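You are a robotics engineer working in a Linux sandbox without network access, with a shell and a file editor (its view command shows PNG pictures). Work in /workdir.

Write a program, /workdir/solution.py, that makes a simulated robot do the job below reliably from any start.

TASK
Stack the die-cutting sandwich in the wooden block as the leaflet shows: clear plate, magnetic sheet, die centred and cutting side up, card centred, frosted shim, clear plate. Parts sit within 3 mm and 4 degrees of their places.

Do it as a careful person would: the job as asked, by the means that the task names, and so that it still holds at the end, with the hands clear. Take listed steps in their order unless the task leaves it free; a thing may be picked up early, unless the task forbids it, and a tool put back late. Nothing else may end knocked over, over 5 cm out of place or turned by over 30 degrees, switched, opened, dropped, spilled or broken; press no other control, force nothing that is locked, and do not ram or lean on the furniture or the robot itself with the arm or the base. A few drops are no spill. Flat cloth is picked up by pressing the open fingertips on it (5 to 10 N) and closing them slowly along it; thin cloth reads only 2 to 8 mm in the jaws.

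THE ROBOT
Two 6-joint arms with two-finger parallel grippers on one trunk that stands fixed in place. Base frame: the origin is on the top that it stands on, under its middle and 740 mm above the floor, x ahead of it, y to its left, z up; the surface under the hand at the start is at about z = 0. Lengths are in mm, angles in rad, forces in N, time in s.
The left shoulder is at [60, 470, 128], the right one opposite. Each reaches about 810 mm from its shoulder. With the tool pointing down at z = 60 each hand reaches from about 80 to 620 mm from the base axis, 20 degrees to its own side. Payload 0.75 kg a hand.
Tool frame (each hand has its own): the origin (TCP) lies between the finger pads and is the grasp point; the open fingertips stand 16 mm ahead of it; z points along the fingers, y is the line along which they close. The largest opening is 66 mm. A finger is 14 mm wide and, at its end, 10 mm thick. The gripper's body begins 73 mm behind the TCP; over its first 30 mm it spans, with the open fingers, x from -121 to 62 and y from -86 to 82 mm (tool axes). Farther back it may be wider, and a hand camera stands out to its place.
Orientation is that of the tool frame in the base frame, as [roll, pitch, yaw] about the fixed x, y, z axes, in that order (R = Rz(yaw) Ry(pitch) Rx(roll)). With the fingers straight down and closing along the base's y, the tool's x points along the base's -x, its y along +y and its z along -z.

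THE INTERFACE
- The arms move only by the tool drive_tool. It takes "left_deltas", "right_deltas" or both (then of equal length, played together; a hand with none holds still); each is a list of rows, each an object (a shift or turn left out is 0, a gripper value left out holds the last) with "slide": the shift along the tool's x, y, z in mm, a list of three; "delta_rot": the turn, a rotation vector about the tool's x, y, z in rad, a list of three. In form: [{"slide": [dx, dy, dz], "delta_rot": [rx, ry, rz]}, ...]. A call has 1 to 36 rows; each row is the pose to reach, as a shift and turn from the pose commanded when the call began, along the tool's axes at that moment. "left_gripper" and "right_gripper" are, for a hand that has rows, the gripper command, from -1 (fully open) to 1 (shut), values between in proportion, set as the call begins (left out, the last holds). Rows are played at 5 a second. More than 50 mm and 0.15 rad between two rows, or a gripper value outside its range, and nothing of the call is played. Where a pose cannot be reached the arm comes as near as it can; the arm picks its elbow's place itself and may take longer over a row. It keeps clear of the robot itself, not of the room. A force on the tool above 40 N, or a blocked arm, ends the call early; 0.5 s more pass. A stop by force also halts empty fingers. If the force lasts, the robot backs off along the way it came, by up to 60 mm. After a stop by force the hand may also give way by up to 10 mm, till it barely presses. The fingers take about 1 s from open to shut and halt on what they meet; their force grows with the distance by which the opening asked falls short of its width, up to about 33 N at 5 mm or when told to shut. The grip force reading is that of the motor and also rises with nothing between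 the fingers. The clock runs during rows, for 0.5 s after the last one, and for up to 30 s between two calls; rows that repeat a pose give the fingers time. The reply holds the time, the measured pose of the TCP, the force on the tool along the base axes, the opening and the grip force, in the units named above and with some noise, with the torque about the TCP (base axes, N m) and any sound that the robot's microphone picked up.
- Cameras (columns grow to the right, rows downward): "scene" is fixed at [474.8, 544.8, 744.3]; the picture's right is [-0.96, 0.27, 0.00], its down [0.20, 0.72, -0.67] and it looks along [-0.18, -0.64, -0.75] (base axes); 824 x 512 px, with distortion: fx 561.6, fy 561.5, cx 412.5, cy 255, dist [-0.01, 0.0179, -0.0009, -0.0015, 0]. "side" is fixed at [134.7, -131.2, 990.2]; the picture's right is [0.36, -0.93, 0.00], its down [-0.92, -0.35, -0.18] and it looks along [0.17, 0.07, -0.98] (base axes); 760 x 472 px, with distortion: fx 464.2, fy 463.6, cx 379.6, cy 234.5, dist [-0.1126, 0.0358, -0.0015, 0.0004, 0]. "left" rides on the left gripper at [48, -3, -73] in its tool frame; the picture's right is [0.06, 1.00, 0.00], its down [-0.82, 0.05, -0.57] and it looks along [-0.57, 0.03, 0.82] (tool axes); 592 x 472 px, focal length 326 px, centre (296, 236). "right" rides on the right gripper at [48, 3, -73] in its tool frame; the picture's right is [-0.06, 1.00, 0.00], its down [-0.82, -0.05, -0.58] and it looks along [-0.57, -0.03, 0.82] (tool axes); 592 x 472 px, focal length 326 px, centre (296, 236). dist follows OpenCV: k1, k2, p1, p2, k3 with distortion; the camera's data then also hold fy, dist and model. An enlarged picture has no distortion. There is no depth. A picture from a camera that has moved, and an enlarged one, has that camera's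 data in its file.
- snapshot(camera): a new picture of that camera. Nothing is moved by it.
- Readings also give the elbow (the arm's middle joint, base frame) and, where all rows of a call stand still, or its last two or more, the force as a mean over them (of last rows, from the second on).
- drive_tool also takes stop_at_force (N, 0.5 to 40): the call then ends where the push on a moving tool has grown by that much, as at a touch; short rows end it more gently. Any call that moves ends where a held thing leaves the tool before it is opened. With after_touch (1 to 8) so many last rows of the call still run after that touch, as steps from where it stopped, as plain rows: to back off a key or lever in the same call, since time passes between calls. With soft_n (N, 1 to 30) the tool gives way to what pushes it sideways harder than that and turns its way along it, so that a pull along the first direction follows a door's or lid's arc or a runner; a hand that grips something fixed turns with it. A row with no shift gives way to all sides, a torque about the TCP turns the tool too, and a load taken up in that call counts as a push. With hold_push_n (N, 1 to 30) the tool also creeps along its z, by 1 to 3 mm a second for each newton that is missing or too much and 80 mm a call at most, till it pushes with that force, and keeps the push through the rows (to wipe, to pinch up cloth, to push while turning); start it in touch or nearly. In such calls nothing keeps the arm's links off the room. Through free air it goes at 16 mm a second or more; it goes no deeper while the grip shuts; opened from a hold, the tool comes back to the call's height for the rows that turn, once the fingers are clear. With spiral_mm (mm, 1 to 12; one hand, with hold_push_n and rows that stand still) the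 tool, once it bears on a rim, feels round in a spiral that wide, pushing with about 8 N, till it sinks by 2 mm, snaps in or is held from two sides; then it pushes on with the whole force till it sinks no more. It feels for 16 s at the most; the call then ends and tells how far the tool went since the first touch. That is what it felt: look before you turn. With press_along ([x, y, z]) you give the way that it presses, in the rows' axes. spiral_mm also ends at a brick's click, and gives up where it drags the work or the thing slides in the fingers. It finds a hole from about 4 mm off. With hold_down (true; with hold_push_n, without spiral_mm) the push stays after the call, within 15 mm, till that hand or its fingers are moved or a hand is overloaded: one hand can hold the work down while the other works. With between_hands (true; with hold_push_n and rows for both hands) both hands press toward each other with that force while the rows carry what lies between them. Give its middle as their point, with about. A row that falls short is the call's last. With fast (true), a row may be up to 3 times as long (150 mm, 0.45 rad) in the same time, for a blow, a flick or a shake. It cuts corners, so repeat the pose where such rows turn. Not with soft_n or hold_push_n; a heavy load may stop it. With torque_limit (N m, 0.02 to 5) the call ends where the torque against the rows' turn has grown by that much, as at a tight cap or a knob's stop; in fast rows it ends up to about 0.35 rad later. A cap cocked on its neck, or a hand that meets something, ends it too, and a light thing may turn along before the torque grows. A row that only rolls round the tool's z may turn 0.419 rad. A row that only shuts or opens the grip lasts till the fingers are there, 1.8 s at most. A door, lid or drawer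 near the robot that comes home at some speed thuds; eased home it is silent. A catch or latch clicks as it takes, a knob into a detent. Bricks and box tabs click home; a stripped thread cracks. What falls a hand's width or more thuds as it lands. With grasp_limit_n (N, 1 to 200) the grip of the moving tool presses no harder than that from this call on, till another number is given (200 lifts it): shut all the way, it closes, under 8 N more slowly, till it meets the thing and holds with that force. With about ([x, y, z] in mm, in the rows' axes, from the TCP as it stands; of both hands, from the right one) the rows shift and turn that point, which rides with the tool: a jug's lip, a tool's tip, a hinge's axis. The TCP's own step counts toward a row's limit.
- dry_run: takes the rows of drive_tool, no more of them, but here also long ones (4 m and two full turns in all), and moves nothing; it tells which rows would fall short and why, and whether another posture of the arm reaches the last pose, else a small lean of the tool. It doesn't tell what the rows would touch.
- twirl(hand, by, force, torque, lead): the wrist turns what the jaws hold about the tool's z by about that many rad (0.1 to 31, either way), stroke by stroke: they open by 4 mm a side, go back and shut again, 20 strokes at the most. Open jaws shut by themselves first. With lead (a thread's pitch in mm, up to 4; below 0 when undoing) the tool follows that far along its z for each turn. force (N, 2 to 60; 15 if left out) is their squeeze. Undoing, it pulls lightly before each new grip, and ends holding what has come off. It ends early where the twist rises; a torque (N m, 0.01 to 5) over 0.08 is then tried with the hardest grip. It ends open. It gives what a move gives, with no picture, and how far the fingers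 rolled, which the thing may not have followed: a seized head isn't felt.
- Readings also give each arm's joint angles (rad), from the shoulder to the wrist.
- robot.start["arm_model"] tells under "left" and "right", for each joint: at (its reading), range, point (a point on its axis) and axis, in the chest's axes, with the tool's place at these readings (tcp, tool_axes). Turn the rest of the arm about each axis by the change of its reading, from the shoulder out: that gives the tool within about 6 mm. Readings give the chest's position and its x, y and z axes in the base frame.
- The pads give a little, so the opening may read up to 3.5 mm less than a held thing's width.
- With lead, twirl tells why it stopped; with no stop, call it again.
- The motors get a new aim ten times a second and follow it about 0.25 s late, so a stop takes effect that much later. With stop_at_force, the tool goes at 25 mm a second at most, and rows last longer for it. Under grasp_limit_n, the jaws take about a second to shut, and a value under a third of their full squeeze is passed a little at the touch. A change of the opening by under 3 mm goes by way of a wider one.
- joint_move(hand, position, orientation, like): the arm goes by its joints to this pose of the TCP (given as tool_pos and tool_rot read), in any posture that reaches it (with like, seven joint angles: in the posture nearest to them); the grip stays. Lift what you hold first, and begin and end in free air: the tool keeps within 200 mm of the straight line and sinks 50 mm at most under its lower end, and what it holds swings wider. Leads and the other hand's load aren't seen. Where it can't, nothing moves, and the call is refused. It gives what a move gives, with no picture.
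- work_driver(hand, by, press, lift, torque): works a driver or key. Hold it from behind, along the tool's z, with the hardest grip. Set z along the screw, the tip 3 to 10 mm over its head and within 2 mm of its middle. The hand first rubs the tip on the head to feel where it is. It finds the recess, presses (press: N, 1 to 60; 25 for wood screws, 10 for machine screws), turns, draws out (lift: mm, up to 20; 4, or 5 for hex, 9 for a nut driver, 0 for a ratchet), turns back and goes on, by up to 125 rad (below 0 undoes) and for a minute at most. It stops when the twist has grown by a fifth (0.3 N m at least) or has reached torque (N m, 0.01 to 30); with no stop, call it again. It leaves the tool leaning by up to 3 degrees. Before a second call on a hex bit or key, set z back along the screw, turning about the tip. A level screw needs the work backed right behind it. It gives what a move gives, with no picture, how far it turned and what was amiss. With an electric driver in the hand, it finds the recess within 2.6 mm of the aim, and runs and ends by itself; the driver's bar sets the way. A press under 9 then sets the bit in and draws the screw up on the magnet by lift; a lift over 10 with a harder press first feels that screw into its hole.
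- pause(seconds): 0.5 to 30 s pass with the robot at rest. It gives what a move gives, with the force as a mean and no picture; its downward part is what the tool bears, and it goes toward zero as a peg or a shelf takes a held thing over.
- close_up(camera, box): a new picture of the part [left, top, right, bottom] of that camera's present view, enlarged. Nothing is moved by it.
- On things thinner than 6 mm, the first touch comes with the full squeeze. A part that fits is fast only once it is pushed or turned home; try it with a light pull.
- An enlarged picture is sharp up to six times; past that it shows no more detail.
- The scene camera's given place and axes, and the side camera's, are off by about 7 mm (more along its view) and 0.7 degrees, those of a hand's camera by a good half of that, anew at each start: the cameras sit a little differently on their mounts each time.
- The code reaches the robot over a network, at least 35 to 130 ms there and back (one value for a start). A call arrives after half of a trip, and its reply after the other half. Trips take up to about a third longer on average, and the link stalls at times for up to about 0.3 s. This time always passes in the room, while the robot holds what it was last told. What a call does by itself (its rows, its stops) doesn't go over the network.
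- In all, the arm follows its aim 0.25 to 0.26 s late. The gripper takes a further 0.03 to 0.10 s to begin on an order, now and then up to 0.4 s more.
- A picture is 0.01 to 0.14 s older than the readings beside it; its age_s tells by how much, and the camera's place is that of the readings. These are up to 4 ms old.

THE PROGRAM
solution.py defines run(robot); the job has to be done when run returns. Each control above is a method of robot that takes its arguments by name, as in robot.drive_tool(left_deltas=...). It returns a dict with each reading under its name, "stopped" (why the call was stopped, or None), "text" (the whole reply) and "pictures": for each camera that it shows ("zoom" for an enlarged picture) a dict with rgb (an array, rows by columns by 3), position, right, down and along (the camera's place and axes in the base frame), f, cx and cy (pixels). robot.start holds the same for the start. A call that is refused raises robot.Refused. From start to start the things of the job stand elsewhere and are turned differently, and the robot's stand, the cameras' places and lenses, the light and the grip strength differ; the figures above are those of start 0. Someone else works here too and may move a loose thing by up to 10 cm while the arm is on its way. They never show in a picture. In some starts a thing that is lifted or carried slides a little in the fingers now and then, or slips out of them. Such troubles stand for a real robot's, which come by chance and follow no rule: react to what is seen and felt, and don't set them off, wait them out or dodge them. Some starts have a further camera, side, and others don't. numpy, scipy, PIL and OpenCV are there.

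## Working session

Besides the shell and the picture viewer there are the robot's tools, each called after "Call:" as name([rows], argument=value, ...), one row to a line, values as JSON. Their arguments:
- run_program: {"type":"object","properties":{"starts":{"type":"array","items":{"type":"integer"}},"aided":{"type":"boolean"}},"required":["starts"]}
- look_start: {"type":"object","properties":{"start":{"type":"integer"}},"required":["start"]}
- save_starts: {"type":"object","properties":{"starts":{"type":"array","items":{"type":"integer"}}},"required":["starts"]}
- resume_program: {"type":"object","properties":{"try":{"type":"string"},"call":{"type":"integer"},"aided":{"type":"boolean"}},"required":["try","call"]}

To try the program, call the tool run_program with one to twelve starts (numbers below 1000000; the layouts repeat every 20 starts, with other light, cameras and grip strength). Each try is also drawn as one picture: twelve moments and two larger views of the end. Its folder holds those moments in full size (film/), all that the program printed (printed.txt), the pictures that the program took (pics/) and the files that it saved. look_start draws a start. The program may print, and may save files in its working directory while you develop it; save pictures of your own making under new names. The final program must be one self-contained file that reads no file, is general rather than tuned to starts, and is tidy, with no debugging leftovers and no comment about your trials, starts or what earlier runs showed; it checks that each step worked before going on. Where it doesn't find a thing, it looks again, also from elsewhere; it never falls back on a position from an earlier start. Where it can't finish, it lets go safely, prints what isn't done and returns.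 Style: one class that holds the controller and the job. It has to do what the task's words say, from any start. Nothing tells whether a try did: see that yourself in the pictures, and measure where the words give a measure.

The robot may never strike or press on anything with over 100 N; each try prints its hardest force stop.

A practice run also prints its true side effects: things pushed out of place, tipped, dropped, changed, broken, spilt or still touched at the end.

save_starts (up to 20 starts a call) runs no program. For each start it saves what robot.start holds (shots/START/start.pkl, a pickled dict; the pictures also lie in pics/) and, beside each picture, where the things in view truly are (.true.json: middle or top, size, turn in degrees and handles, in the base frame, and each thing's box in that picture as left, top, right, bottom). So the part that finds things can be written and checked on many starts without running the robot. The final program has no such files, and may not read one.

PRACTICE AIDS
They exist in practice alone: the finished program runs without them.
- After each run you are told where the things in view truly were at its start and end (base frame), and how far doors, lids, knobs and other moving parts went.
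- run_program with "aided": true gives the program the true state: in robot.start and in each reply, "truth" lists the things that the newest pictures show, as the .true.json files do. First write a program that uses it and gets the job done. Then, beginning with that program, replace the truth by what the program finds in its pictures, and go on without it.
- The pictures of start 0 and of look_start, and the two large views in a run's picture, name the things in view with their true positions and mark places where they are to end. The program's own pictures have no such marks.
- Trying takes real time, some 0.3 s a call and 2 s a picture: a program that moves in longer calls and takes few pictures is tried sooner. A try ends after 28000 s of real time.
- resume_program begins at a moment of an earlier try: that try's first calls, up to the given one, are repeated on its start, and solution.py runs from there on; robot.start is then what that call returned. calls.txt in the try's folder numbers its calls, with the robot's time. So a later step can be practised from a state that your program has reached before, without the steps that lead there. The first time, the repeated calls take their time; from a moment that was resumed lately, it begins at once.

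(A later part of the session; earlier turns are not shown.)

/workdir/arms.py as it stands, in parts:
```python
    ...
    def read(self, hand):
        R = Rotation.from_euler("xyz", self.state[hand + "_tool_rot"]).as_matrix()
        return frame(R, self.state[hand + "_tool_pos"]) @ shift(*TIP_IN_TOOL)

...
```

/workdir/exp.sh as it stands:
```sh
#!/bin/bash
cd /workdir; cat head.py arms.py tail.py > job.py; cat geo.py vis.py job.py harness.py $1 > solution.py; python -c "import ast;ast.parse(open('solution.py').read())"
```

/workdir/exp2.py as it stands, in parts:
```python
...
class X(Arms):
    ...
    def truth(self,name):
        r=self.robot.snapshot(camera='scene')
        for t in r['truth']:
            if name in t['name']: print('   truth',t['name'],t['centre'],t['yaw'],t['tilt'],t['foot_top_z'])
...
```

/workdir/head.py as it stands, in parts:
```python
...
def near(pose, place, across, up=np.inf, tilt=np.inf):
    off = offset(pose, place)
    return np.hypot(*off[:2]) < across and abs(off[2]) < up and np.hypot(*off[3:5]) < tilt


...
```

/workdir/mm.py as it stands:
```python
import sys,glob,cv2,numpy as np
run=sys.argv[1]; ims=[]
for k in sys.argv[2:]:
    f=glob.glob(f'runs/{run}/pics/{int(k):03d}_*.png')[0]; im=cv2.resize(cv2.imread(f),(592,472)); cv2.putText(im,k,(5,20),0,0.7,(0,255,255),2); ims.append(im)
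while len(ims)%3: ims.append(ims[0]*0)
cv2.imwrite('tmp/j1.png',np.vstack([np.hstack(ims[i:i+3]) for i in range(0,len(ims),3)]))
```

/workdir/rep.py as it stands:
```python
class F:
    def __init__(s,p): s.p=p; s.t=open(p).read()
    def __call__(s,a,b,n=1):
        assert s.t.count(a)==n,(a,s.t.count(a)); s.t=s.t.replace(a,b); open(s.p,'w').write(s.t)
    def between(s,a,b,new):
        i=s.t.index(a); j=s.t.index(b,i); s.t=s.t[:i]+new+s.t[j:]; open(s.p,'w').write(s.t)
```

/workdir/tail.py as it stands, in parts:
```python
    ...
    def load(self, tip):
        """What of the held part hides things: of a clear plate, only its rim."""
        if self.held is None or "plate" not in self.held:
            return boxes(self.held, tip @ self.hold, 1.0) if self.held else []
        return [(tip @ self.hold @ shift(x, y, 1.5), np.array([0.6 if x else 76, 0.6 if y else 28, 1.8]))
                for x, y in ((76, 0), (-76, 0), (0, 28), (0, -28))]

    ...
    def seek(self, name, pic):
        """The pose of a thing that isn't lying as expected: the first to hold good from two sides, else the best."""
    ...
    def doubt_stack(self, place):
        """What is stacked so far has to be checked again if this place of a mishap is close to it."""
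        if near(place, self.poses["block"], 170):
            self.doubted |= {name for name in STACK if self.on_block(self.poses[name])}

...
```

View /workdir/tmp/j1.png

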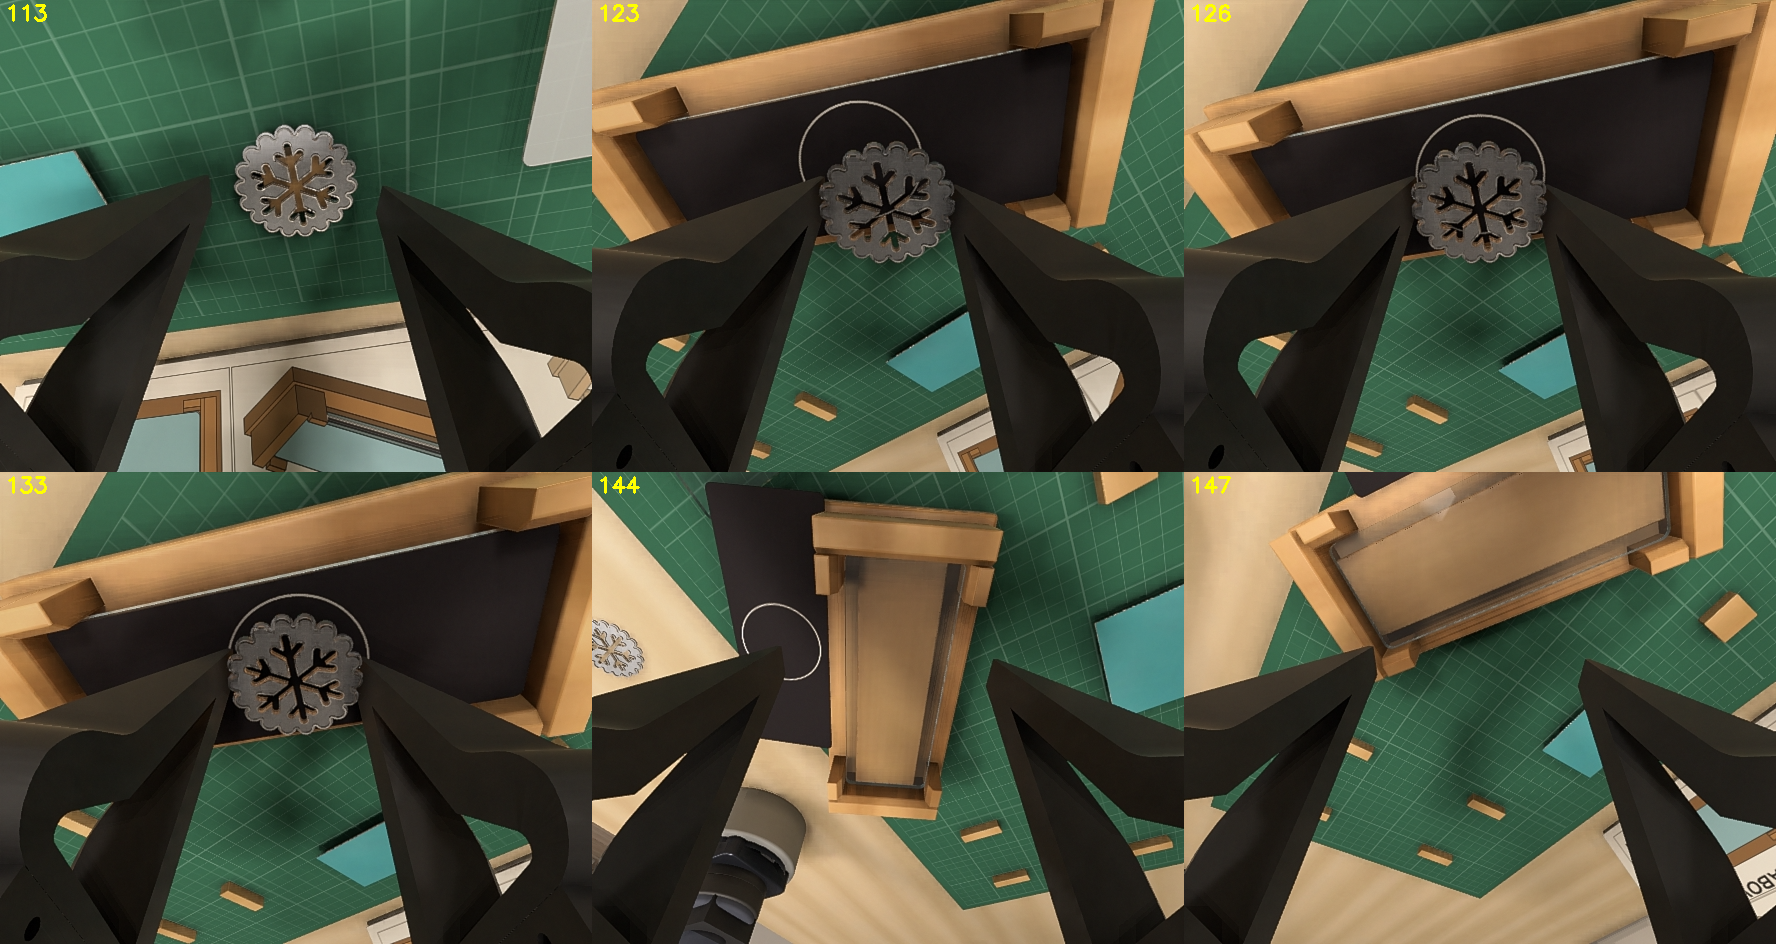

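```bash
cd /workdir; cat > probe.py <<'EOF'
def run(robot):
    s = robot.start
    print({k: v for k, v in s.items() if k.startswith('left_') or k in ('time_s', 'stopped')})
    r = robot.snapshot(camera='left')
    robot.snapshot(camera='scene')
    for t in r.get('truth') or []:
        if any(k in t['name'] for k in ('die', 'sheet', 'block', 'plate')):
            print(t['name'], t['centre'], t['yaw'], t['tilt'], t['foot_top_z'])
EOF
cp probe.py solution.py
```

```text
(no output)
```

Call:
resume_program(try="053_start608", call=116, aided=true)

```text
start 608: the program ran to its end; ended at 196 s after 2 calls; force stops 0; side effects: narrow magnet is still touched; flake die is still touched; picture: runs/054_start608/film.png
truly, at the start (base frame, mm): lay-up block middle [200.0, 84.0, 31.0], turned 58.0 degrees; narrow cutting plate middle [195.0, 280.0, 19.0], turned -90.0 degrees; narrow magnetic sheet middle [325.0, -140.0, 18.0], turned -90.0 degrees; snowflake die middle [345.0, 130.0, 18.0], turned -90.0 degrees; card panel middle [345.0, 25.0, 18.0], turned -90.0 degrees; narrow frosted shim middle [325.0, 280.0, 18.0], turned -90.0 degrees; narrow cutting plate middle [195.0, -140.0, 19.0], turned -90.0 degrees; green project board middle [270.0, 70.0, 9.0], turned -90.0 degrees; sandwich leaflet middle [542.0, 142.0, 133.0], turned -88.0 degrees
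truly, at the end (base frame, mm): lay-up block middle [200.0, 84.0, 31.0], turned 58.0 degrees; narrow cutting plate middle [195.0, 280.0, 19.0], turned -90.0 degrees; narrow magnetic sheet middle [200.0, 83.0, 38.0], turned -122.0 degrees; snowflake die middle [199.0, 86.0, 46.0], turned -123.0 degrees; card panel middle [345.0, 25.0, 18.0], turned -90.0 degrees; narrow frosted shim middle [325.0, 280.0, 18.0], turned -90.0 degrees; narrow cutting plate middle [200.0, 83.0, 36.0], turned -122.0 degrees; green project board middle [270.0, 70.0, 9.0], turned -90.0 degrees; sandwich leaflet middle [542.0, 142.0, 133.0], turned -88.0 degrees
{'stopped': None, 'time_s': 196.1, 'left_tool_pos': [191.8, 68.1, 57.5], 'left_tool_rot': [-3.119, 0.063, 2.346], 'left_force': [0.4, 0.8, 4.0], 'left_ft_torque': [0.09, 0.12, -0.03], 'left_finger_gap': 39.5, 'left_gripper_force': 21.0, 'left_joint angles': [1.257, 0.297, 0.0, 1.763, -0.009, 1.016, 0.464], 'left_elbow': [105.4, 332.6, 398.0]}
lay-up block [200.0, 84.0, 31.0] 58.0 0 [9.0, 52.0]
narrow cutting plate [195.0, 280.0, 19.0] -90.0 0 [17.0, 20.0]
narrow magnetic sheet [200.0, 83.0, 38.0] -122.0 0 [38.0, 39.0]
snowflake die [199.0, 86.0, 46.0] -123.0 0 [45.0, 47.0]
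narrow cutting plate [200.0, 83.0, 36.0] -122.0 0 [35.0, 38.0]
```

Call:
resume_program(try="053_start608", call=118, aided=true)

```text
start 608: the program ran to its end; ended at 200 s after 2 calls; force stops 0; side effects: narrow magnet is still touched; picture: runs/055_start608/film.png
truly, at the start (base frame, mm): lay-up block middle [200.0, 84.0, 31.0], turned 58.0 degrees; narrow cutting plate middle [195.0, 280.0, 19.0], turned -90.0 degrees; narrow magnetic sheet middle [325.0, -140.0, 18.0], turned -90.0 degrees; snowflake die middle [345.0, 130.0, 18.0], turned -90.0 degrees; card panel middle [345.0, 25.0, 18.0], turned -90.0 degrees; narrow frosted shim middle [325.0, 280.0, 18.0], turned -90.0 degrees; narrow cutting plate middle [195.0, -140.0, 19.0], turned -90.0 degrees; green project board middle [270.0, 70.0, 9.0], turned -90.0 degrees; sandwich leaflet middle [542.0, 142.0, 133.0], turned -88.0 degrees
truly, at the end (base frame, mm): lay-up block middle [200.0, 84.0, 31.0], turned 58.0 degrees; narrow cutting plate middle [195.0, 280.0, 19.0], turned -90.0 degrees; narrow magnetic sheet middle [200.0, 83.0, 38.0], turned -123.0 degrees; snowflake die middle [200.0, 86.0, 40.0], turned -123.0 degrees; card panel middle [345.0, 25.0, 18.0], turned -90.0 degrees; narrow frosted shim middle [325.0, 280.0, 18.0], turned -90.0 degrees; narrow cutting plate middle [200.0, 83.0, 36.0], turned -123.0 degrees; green project board middle [270.0, 70.0, 9.0], turned -90.0 degrees; sandwich leaflet middle [542.0, 142.0, 133.0], turned -88.0 degrees
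{'stopped': None, 'time_s': 199.4, 'left_tool_pos': [193.9, 68.8, 57.5], 'left_tool_rot': [-3.117, 0.063, 2.349], 'left_force': [1.1, 0.5, 1.5], 'left_mean force': [0.61, 1.19, 2.51], 'left_ft_torque': [0.04, 0.07, -0.02], 'left_finger_gap': 49.3, 'left_gripper_force': 0.1, 'left_joint angles': [1.251, 0.297, 0.0, 1.763, -0.007, 1.016, 0.461], 'left_elbow': [101.8, 335.3, 399.2]}
lay-up block [200.0, 84.0, 31.0] 58.0 0 [9.0, 52.0]
narrow cutting plate [195.0, 280.0, 19.0] -90.0 0 [17.0, 20.0]
narrow magnetic sheet [200.0, 83.0, 38.0] -123.0 0 [38.0, 39.0]
snowflake die [200.0, 86.0, 40.0] -123.0 0 [39.0, 41.0]
narrow cutting plate [200.0, 83.0, 36.0] -123.0 0 [35.0, 38.0]
```

Call:
resume_program(try="053_start608", call=119, aided=true)

```text
start 608: the program ran to its end; ended at 201 s after 2 calls; force stops 0; side effects: none; picture: runs/056_start608/film.png
truly, at the start (base frame, mm): lay-up block middle [200.0, 84.0, 31.0], turned 58.0 degrees; narrow cutting plate middle [195.0, 280.0, 19.0], turned -90.0 degrees; narrow magnetic sheet middle [325.0, -140.0, 18.0], turned -90.0 degrees; snowflake die middle [345.0, 130.0, 18.0], turned -90.0 degrees; card panel middle [345.0, 25.0, 18.0], turned -90.0 degrees; narrow frosted shim middle [325.0, 280.0, 18.0], turned -90.0 degrees; narrow cutting plate middle [195.0, -140.0, 19.0], turned -90.0 degrees; green project board middle [270.0, 70.0, 9.0], turned -90.0 degrees; sandwich leaflet middle [542.0, 142.0, 133.0], turned -88.0 degrees
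truly, at the end (base frame, mm): lay-up block middle [200.0, 84.0, 31.0], turned 58.0 degrees; narrow cutting plate middle [195.0, 280.0, 19.0], turned -90.0 degrees; narrow magnetic sheet middle [200.0, 83.0, 39.0], turned -122.0 degrees; snowflake die middle [200.0, 86.0, 40.0], turned -123.0 degrees; card panel middle [345.0, 25.0, 18.0], turned -90.0 degrees; narrow frosted shim middle [325.0, 280.0, 18.0], turned -90.0 degrees; narrow cutting plate middle [200.0, 83.0, 37.0], turned -123.0 degrees; green project board middle [270.0, 70.0, 9.0], turned -90.0 degrees; sandwich leaflet middle [542.0, 142.0, 133.0], turned -88.0 degrees
{'stopped': None, 'time_s': 201.2, 'left_tool_pos': [194.7, 67.4, 75.9], 'left_tool_rot': [-3.121, 0.063, 2.353], 'left_force': [1.1, 0.0, -3.5], 'left_ft_torque': [-0.08, 0.03, -0.04], 'left_finger_gap': 49.2, 'left_gripper_force': 0.0, 'left_joint angles': [1.251, 0.276, 0.0, 1.726, -0.009, 1.075, 0.466], 'left_elbow': [104.4, 338.6, 402.0]}
lay-up block [200.0, 84.0, 31.0] 58.0 0 [9.0, 52.0]
narrow cutting plate [195.0, 280.0, 19.0] -90.0 0 [17.0, 20.0]
narrow magnetic sheet [200.0, 83.0, 39.0] -122.0 0 [38.0, 39.0]
snowflake die [200.0, 86.0, 40.0] -123.0 0 [39.0, 41.0]
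narrow cutting plate [200.0, 83.0, 37.0] -123.0 0 [35.0, 38.0]
```

Call:
resume_program(try="053_start608", call=120, aided=true)

```text
start 608: the program ran to its end; ended at 205 s after 2 calls; force stops 0; side effects: none; picture: runs/057_start608/film.png
truly, at the start (base frame, mm): lay-up block middle [200.0, 84.0, 31.0], turned 58.0 degrees; narrow cutting plate middle [195.0, 280.0, 19.0], turned -90.0 degrees; narrow magnetic sheet middle [325.0, -140.0, 18.0], turned -90.0 degrees; snowflake die middle [345.0, 130.0, 18.0], turned -90.0 degrees; card panel middle [345.0, 25.0, 18.0], turned -90.0 degrees; narrow frosted shim middle [325.0, 280.0, 18.0], turned -90.0 degrees; narrow cutting plate middle [195.0, -140.0, 19.0], turned -90.0 degrees; green project board middle [270.0, 70.0, 9.0], turned -90.0 degrees; sandwich leaflet middle [542.0, 142.0, 133.0], turned -88.0 degrees
truly, at the end (base frame, mm): lay-up block middle [200.0, 84.0, 31.0], turned 58.0 degrees; narrow cutting plate middle [195.0, 280.0, 19.0], turned -90.0 degrees; narrow magnetic sheet middle [200.0, 83.0, 39.0], turned -122.0 degrees; snowflake die middle [200.0, 86.0, 40.0], turned -123.0 degrees; card panel middle [345.0, 25.0, 18.0], turned -90.0 degrees; narrow frosted shim middle [325.0, 280.0, 18.0], turned -90.0 degrees; narrow cutting plate middle [200.0, 83.0, 37.0], turned -123.0 degrees; green project board middle [270.0, 70.0, 9.0], turned -90.0 degrees; sandwich leaflet middle [542.0, 142.0, 133.0], turned -88.0 degrees
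{'stopped': None, 'time_s': 205.3, 'left_tool_pos': [218.9, 113.5, 124.0], 'left_tool_rot': [3.112, 0.03, 1.04], 'left_force': [2.6, -6.6, 0.4], 'left_ft_torque': [0.03, 0.11, 0.08], 'left_finger_gap': 65.9, 'left_gripper_force': 0.0, 'left_joint angles': [1.148, 0.127, 0.0, 1.763, 0.007, 1.21, -0.958], 'left_elbow': [100.3, 381.4, 418.6]}
lay-up block [200.0, 84.0, 31.0] 58.0 0 [9.0, 52.0]
narrow cutting plate [195.0, 280.0, 19.0] -90.0 0 [17.0, 20.0]
narrow magnetic sheet [200.0, 83.0, 39.0] -122.0 0 [38.0, 39.0]
snowflake die [200.0, 86.0, 40.0] -123.0 0 [39.0, 41.0]
narrow cutting plate [200.0, 83.0, 37.0] -123.0 0 [35.0, 38.0]
```

```bash
cd /workdir; ls runs/057_start608 runs/057_start608/film runs/056_start608/pics; cat runs/053_start608/pics/144_left.json; cat runs/053_start608/pics/133_left.json
```

```text
runs/056_start608/pics:
143_left.json
143_left.png
144_scene.json
144_scene.png

runs/057_start608:
calls.txt
film
film.png
pics
printed.txt
solution.py

runs/057_start608/film:
00_195s.png
01_195s.png
02_195s.png
03_205s.png
04_205s.png
05_205s.png
06_205s.png
07_205s.png
08_205s.png
09_205s.png
10_205s.png
11_205s.png
{"position": [240.1, 161.0, 194.8], "right": [0.8881, -0.4587, 0.0294], "down": [-0.3825, -0.7021, 0.6007], "along": [-0.2549, -0.5448, -0.799], "f": 325.8, "cx": 296.0, "cy": 236.0, "age_s": 0.051}{"position": [153.9, 103.8, 132.0], "right": [0.6728, 0.7393, -0.0275], "down": [0.5893, -0.513, 0.6241], "along": [0.4473, -0.4361, -0.7809], "f": 325.8, "cx": 296.0, "cy": 236.0, "age_s": 0.049}
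```

```bash
cd /workdir; cat runs/057_start608/pics/*left.json; echo; head -5 runs/057_start608/calls.txt; ls runs/053_start608/film runs/054_start608/pics runs/054_start608/film; python - <<'EOF'
import cv2,glob,numpy as np
ims=[cv2.imread(glob.glob(f'runs/{r}_start608/pics/*_left.png')[0]) for r in ('054','055','056')]
cv2.imwrite('tmp/j1.png',np.hstack(ims))
EOF
```

```text
{"position": [239.4, 160.1, 195.0], "right": [0.8905, -0.4542, 0.0257], "down": [-0.3768, -0.7051, 0.6007], "along": [-0.2547, -0.5446, -0.799], "f": 325.8, "cx": 296.0, "cy": 236.0, "age_s": 0.03}
1 1.2 s close_up
2 4.7 s drive_tool
3 8.9 s drive_tool
4 9.0 s snapshot
5 14.8 s drive_tool
runs/053_start608/film:
00_0s.png
01_58s.png
02_81s.png
03_104s.png
04_131s.png
05_168s.png
06_212s.png
07_268s.png
08_338s.png
09_422s.png
10_529s.png
11_639s.png

runs/054_start608/film:
00_0s.png
01_15s.png
02_58s.png
03_70s.png
04_81s.png
05_93s.png
06_115s.png
07_131s.png
08_147s.png
09_167s.png
10_187s.png
11_196s.png

runs/054_start608/pics:
139_left.json
139_left.png
140_scene.json
140_scene.png
```

View /workdir/tmp/j1.png

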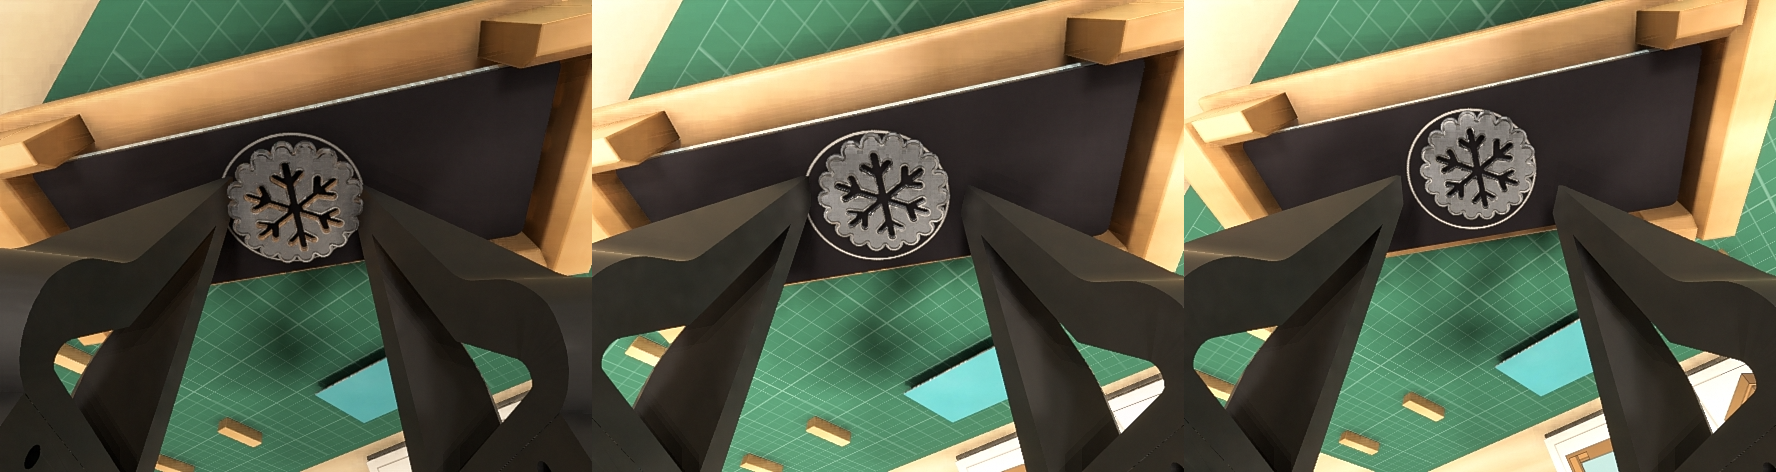

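```bash
cd /workdir; cat > probe2.py <<'EOF'
import numpy as np
def run(robot):
    def go(rows, **k):
        return robot.drive_tool(left_deltas=[{'slide': [0, 0, z]} for z in rows], **k)
    def show(tag, r0):
        r = robot.snapshot(camera='scene')
        T = {t['name'].split()[-1]: t for t in r.get('truth') or [] if 'plate' not in t['name'] or t['centre'][2] > 25}
        print(tag, r0['left_tool_pos'], r0['left_force'], r0['stopped'], *[(k, T[k]['centre'], T[k]['tilt']) for k in ('sheet', 'die') if k in T])
        return T['sheet']['centre'][2] > 37 and T['sheet']['tilt'] < 2 and abs(T['sheet']['centre'][0] - 200) < 5
    g = lambda gap: 1 - 2 * gap / 66
    go([0] * 5, left_gripper=1.0, grasp_limit_n=1)
    r = go([0] * 5, left_gripper=g(49))
    for k, d in enumerate((0, 0, 1, 1, 1, 1, 1, 1, 1, 1, 2, 2, 2, 3, 3)):
        go([d / 2, d, d])
        go([0] * 4, left_gripper=g(54))
        r = go([0] * 4, left_gripper=g(49))
        if not show(k, r):
            break
    r = go([-5, -10, -20, -30, -40])
    show('up', r)
EOF
cp probe2.py solution.py
```

```text
(no output)
```

Call:
resume_program(try="053_start608", call=116, aided=true)

```text
start 608: the program ran to its end; ended at 277 s after 64 calls; force stops 0; side effects: none; picture: runs/058_start608/film.png
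truly, at the start (base frame, mm): lay-up block middle [200.0, 84.0, 31.0], turned 58.0 degrees; narrow cutting plate middle [195.0, 280.0, 19.0], turned -90.0 degrees; narrow magnetic sheet middle [325.0, -140.0, 18.0], turned -90.0 degrees; snowflake die middle [345.0, 130.0, 18.0], turned -90.0 degrees; card panel middle [345.0, 25.0, 18.0], turned -90.0 degrees; narrow frosted shim middle [325.0, 280.0, 18.0], turned -90.0 degrees; narrow cutting plate middle [195.0, -140.0, 19.0], turned -90.0 degrees; green project board middle [270.0, 70.0, 9.0], turned -90.0 degrees; sandwich leaflet middle [542.0, 142.0, 133.0], turned -88.0 degrees
truly, at the end (base frame, mm): lay-up block middle [200.0, 83.0, 31.0], turned 57.0 degrees; narrow cutting plate middle [195.0, 280.0, 19.0], turned -90.0 degrees; narrow magnetic sheet middle [200.0, 83.0, 39.0], turned -123.0 degrees; snowflake die middle [199.0, 87.0, 40.0], turned -122.0 degrees; card panel middle [345.0, 25.0, 18.0], turned -90.0 degrees; narrow frosted shim middle [325.0, 280.0, 18.0], turned -90.0 degrees; narrow cutting plate middle [200.0, 83.0, 37.0], turned -123.0 degrees; green project board middle [270.0, 70.0, 9.0], turned -90.0 degrees; sandwich leaflet middle [542.0, 142.0, 133.0], turned -88.0 degrees
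0 [193.7, 69.3, 57.6] [-1.0, 3.7, 0.9] None ('sheet', [201.0, 84.0, 38.0], 0) ('die', [202.0, 89.0, 40.0], 0)
1 [193.1, 67.6, 57.7] [0.9, -0.8, 1.4] None ('sheet', [199.0, 84.0, 39.0], 0) ('die', [201.0, 89.0, 40.0], 0)
2 [193.4, 67.3, 57.4] [0.8, 0.7, 2.6] None ('sheet', [200.0, 83.0, 38.0], 0) ('die', [202.0, 88.0, 40.0], 0)
3 [192.8, 68.0, 57.7] [-0.5, 2.0, 0.4] None ('sheet', [200.0, 84.0, 39.0], 0) ('die', [199.0, 87.0, 40.0], 0)
4 [192.2, 67.0, 57.2] [-0.3, 1.5, 4.0] None ('sheet', [200.0, 83.0, 38.0], 0) ('die', [199.0, 86.0, 40.0], 0)
5 [192.3, 66.2, 57.6] [0.8, -0.7, 5.0] None ('sheet', [200.0, 83.0, 38.0], 0) ('die', [199.0, 86.0, 40.0], 0)
6 [192.4, 66.0, 57.4] [-0.6, 1.8, 6.8] None ('sheet', [200.0, 83.0, 38.0], 0) ('die', [199.0, 86.0, 40.0], 0)
7 [192.4, 65.7, 57.6] [-0.5, 1.6, 5.9] None ('sheet', [200.0, 83.0, 38.0], 0) ('die', [199.0, 86.0, 40.0], 0)
8 [193.0, 65.9, 57.3] [-2.7, 4.3, 7.3] None ('sheet', [200.0, 82.0, 38.0], 0) ('die', [199.0, 85.0, 40.0], 0)
9 [193.4, 66.1, 57.2] [-1.5, 3.6, 9.5] None ('sheet', [200.0, 82.0, 38.0], 0) ('die', [199.0, 85.0, 40.0], 0)
10 [193.1, 65.0, 57.4] [-0.1, 1.6, 14.1] None ('sheet', [200.0, 82.0, 38.0], 0) ('die', [199.0, 85.0, 40.0], 0)
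11 [192.4, 62.8, 57.4] [-1.2, 4.8, 12.5] None ('sheet', [200.0, 82.0, 38.0], 0) ('die', [199.0, 85.0, 40.0], 0)
12 [191.8, 61.8, 57.7] [-2.4, 4.5, 16.7] None ('sheet', [200.0, 82.0, 38.0], 0) ('die', [199.0, 85.0, 40.0], 0)
13 [191.9, 60.8, 57.5] [-3.2, 4.1, 20.8] None ('sheet', [200.0, 82.0, 38.0], 0) ('die', [199.0, 85.0, 40.0], 0)
14 [190.6, 59.1, 57.5] [-3.5, 2.0, 25.7] None ('sheet', [201.0, 82.0, 38.0], 0) ('die', [199.0, 85.0, 40.0], 0)
up [187.3, 73.0, 66.7] [-0.4, -0.1, -3.5] None ('sheet', [200.0, 83.0, 39.0], 0) ('die', [199.0, 87.0, 40.0], 0)
```

```bash
cd /workdir; ./exp.sh /dev/null; python mm.py 053_start609 152 162 185 222 239 255
```

```text
(no output)
```

Call:
run_program(starts=[608], aided=true)

```text
start 608: the program ran to its end; ended at 378 s after 251 calls; force stops 0; side effects: none; picture: runs/059_start608/film.png
truly, at the start (base frame, mm): lay-up block middle [200.0, 84.0, 31.0], turned 58.0 degrees; narrow cutting plate middle [195.0, 280.0, 19.0], turned -90.0 degrees; narrow magnetic sheet middle [325.0, -140.0, 18.0], turned -90.0 degrees; snowflake die middle [345.0, 130.0, 18.0], turned -90.0 degrees; card panel middle [345.0, 25.0, 18.0], turned -90.0 degrees; narrow frosted shim middle [325.0, 280.0, 18.0], turned -90.0 degrees; narrow cutting plate middle [195.0, -140.0, 19.0], turned -90.0 degrees; green project board middle [270.0, 70.0, 9.0], turned -90.0 degrees; sandwich leaflet middle [542.0, 142.0, 133.0], turned -88.0 degrees
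truly, at the end (base frame, mm): lay-up block middle [200.0, 84.0, 31.0], turned 57.0 degrees; narrow cutting plate middle [200.0, 83.0, 45.0], turned -123.0 degrees; narrow magnetic sheet middle [200.0, 83.0, 39.0], turned -123.0 degrees; snowflake die middle [201.0, 86.0, 40.0], turned -121.0 degrees; card panel middle [201.0, 83.0, 42.0], turned -123.0 degrees; narrow frosted shim middle [200.0, 84.0, 43.0], turned -123.0 degrees; narrow cutting plate middle [200.0, 84.0, 37.0], turned -123.0 degrees
not done: []
```

View /workdir/tmp/j1.png

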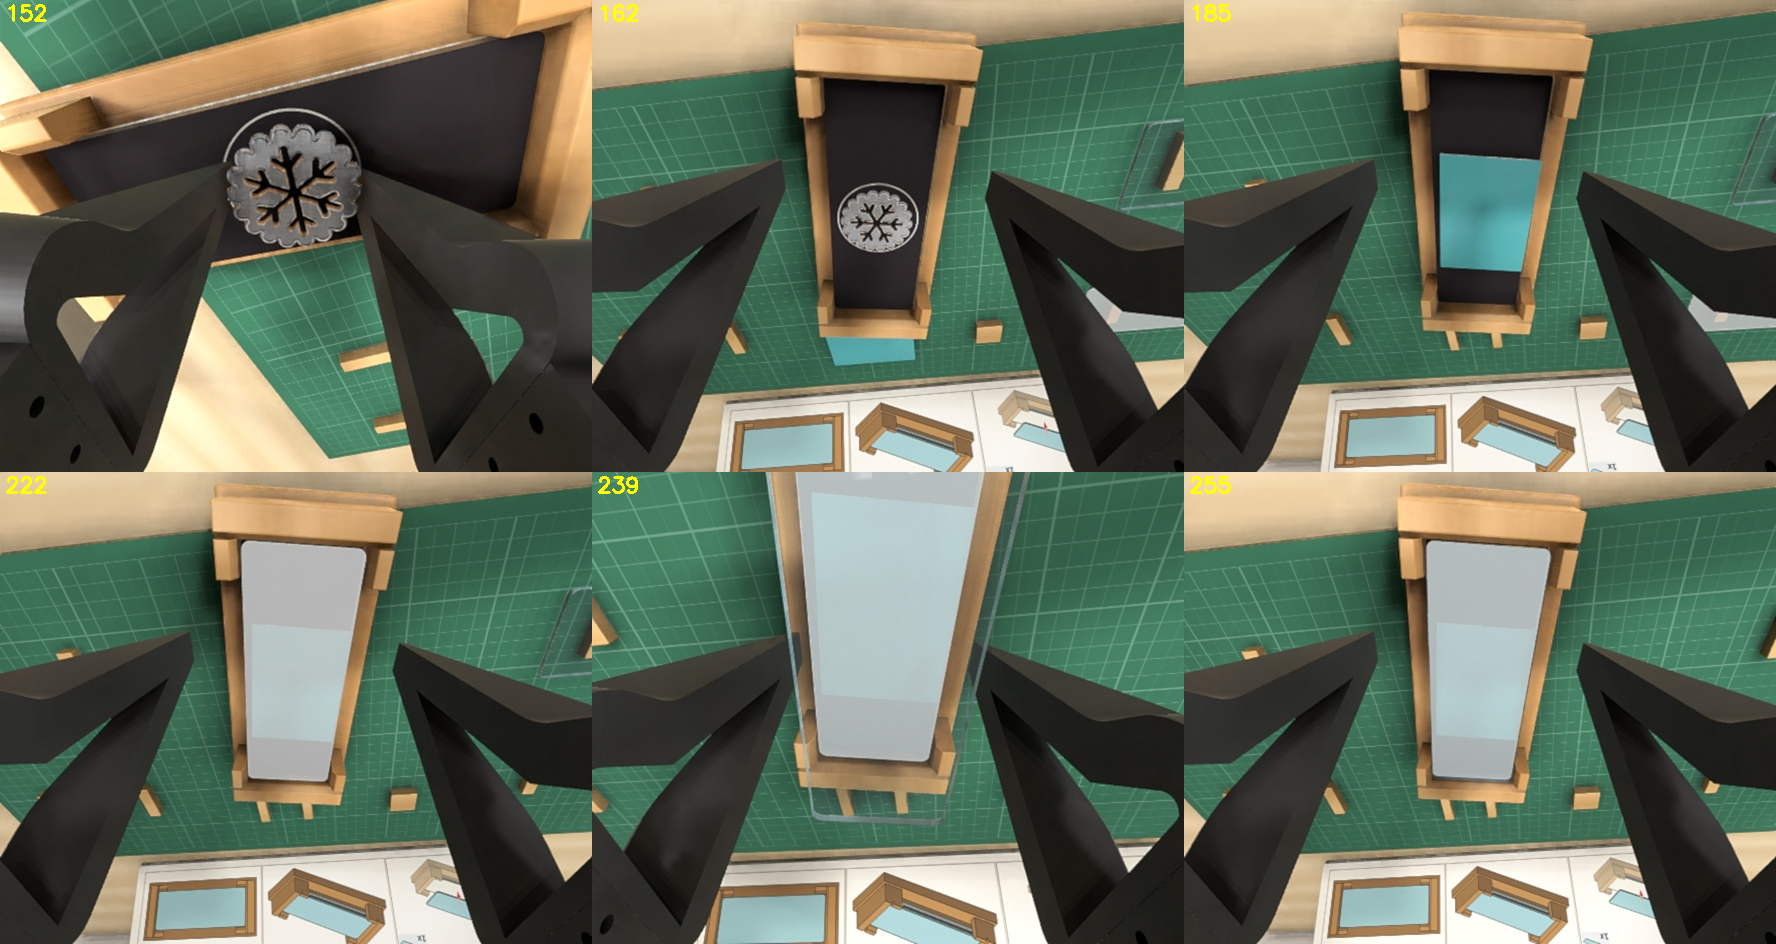

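```bash
cd /workdir; python - <<'EOF'
from rep import F
r=F('tail.py')
r('''            pose = self.seek(name, pics[0])
        if name == "block":
''','''            pose = self.seek(name, pics[0])
        if seating and not near(pose, place, 15):
            self.doubt_stack(place)
        if name == "block":
''')
EOF
./exp.sh /dev/null
cat > chk.py <<'EOF'
import pickle,glob,sys,numpy as np
for f in sorted(sum((glob.glob(f'runs/{g}*/truth.pkl') for g in sys.argv[1:]),[])):
    run=f.split('/')[1]; t0,T=pickle.load(open(f,'rb'))
    last={}
    for row in T:
        things=row[3]
        blk=[t for t in things if 'block' in t['name']]
        if not blk: continue
        b=blk[0]
        for t in things:
            k=t['name'].split()[-1]
            if k in('block','board','leaflet'): continue
            if k=='plate': k+='2' if t['centre'][2]-b['centre'][2]>10 else '1' if t['centre'][2]-b['centre'][2]>3 else 'x'
            d=np.array(t['centre'])-b['centre']
            last[k]=(np.hypot(*d[:2]),abs((t['yaw']-b['yaw']+(30 if k=='die' else 90))%(60 if k=='die' else 180)-(30 if k=='die' else 90)),d[2])
    tr=open(f'runs/{run}/trace.txt').read()
    print(run[4:],'%4.0fs'%T[-1][2] if T[-1][2] else '', *['%s %.1f/%d'%(k,*last[k][:2]) for k in('plate1','sheet','die','panel','shim','plate2') if k in last],'troubles',tr.count('TROUBLE'),tr.strip().split('\n')[-1][:40])
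EOF
```

```text
(no output)
```

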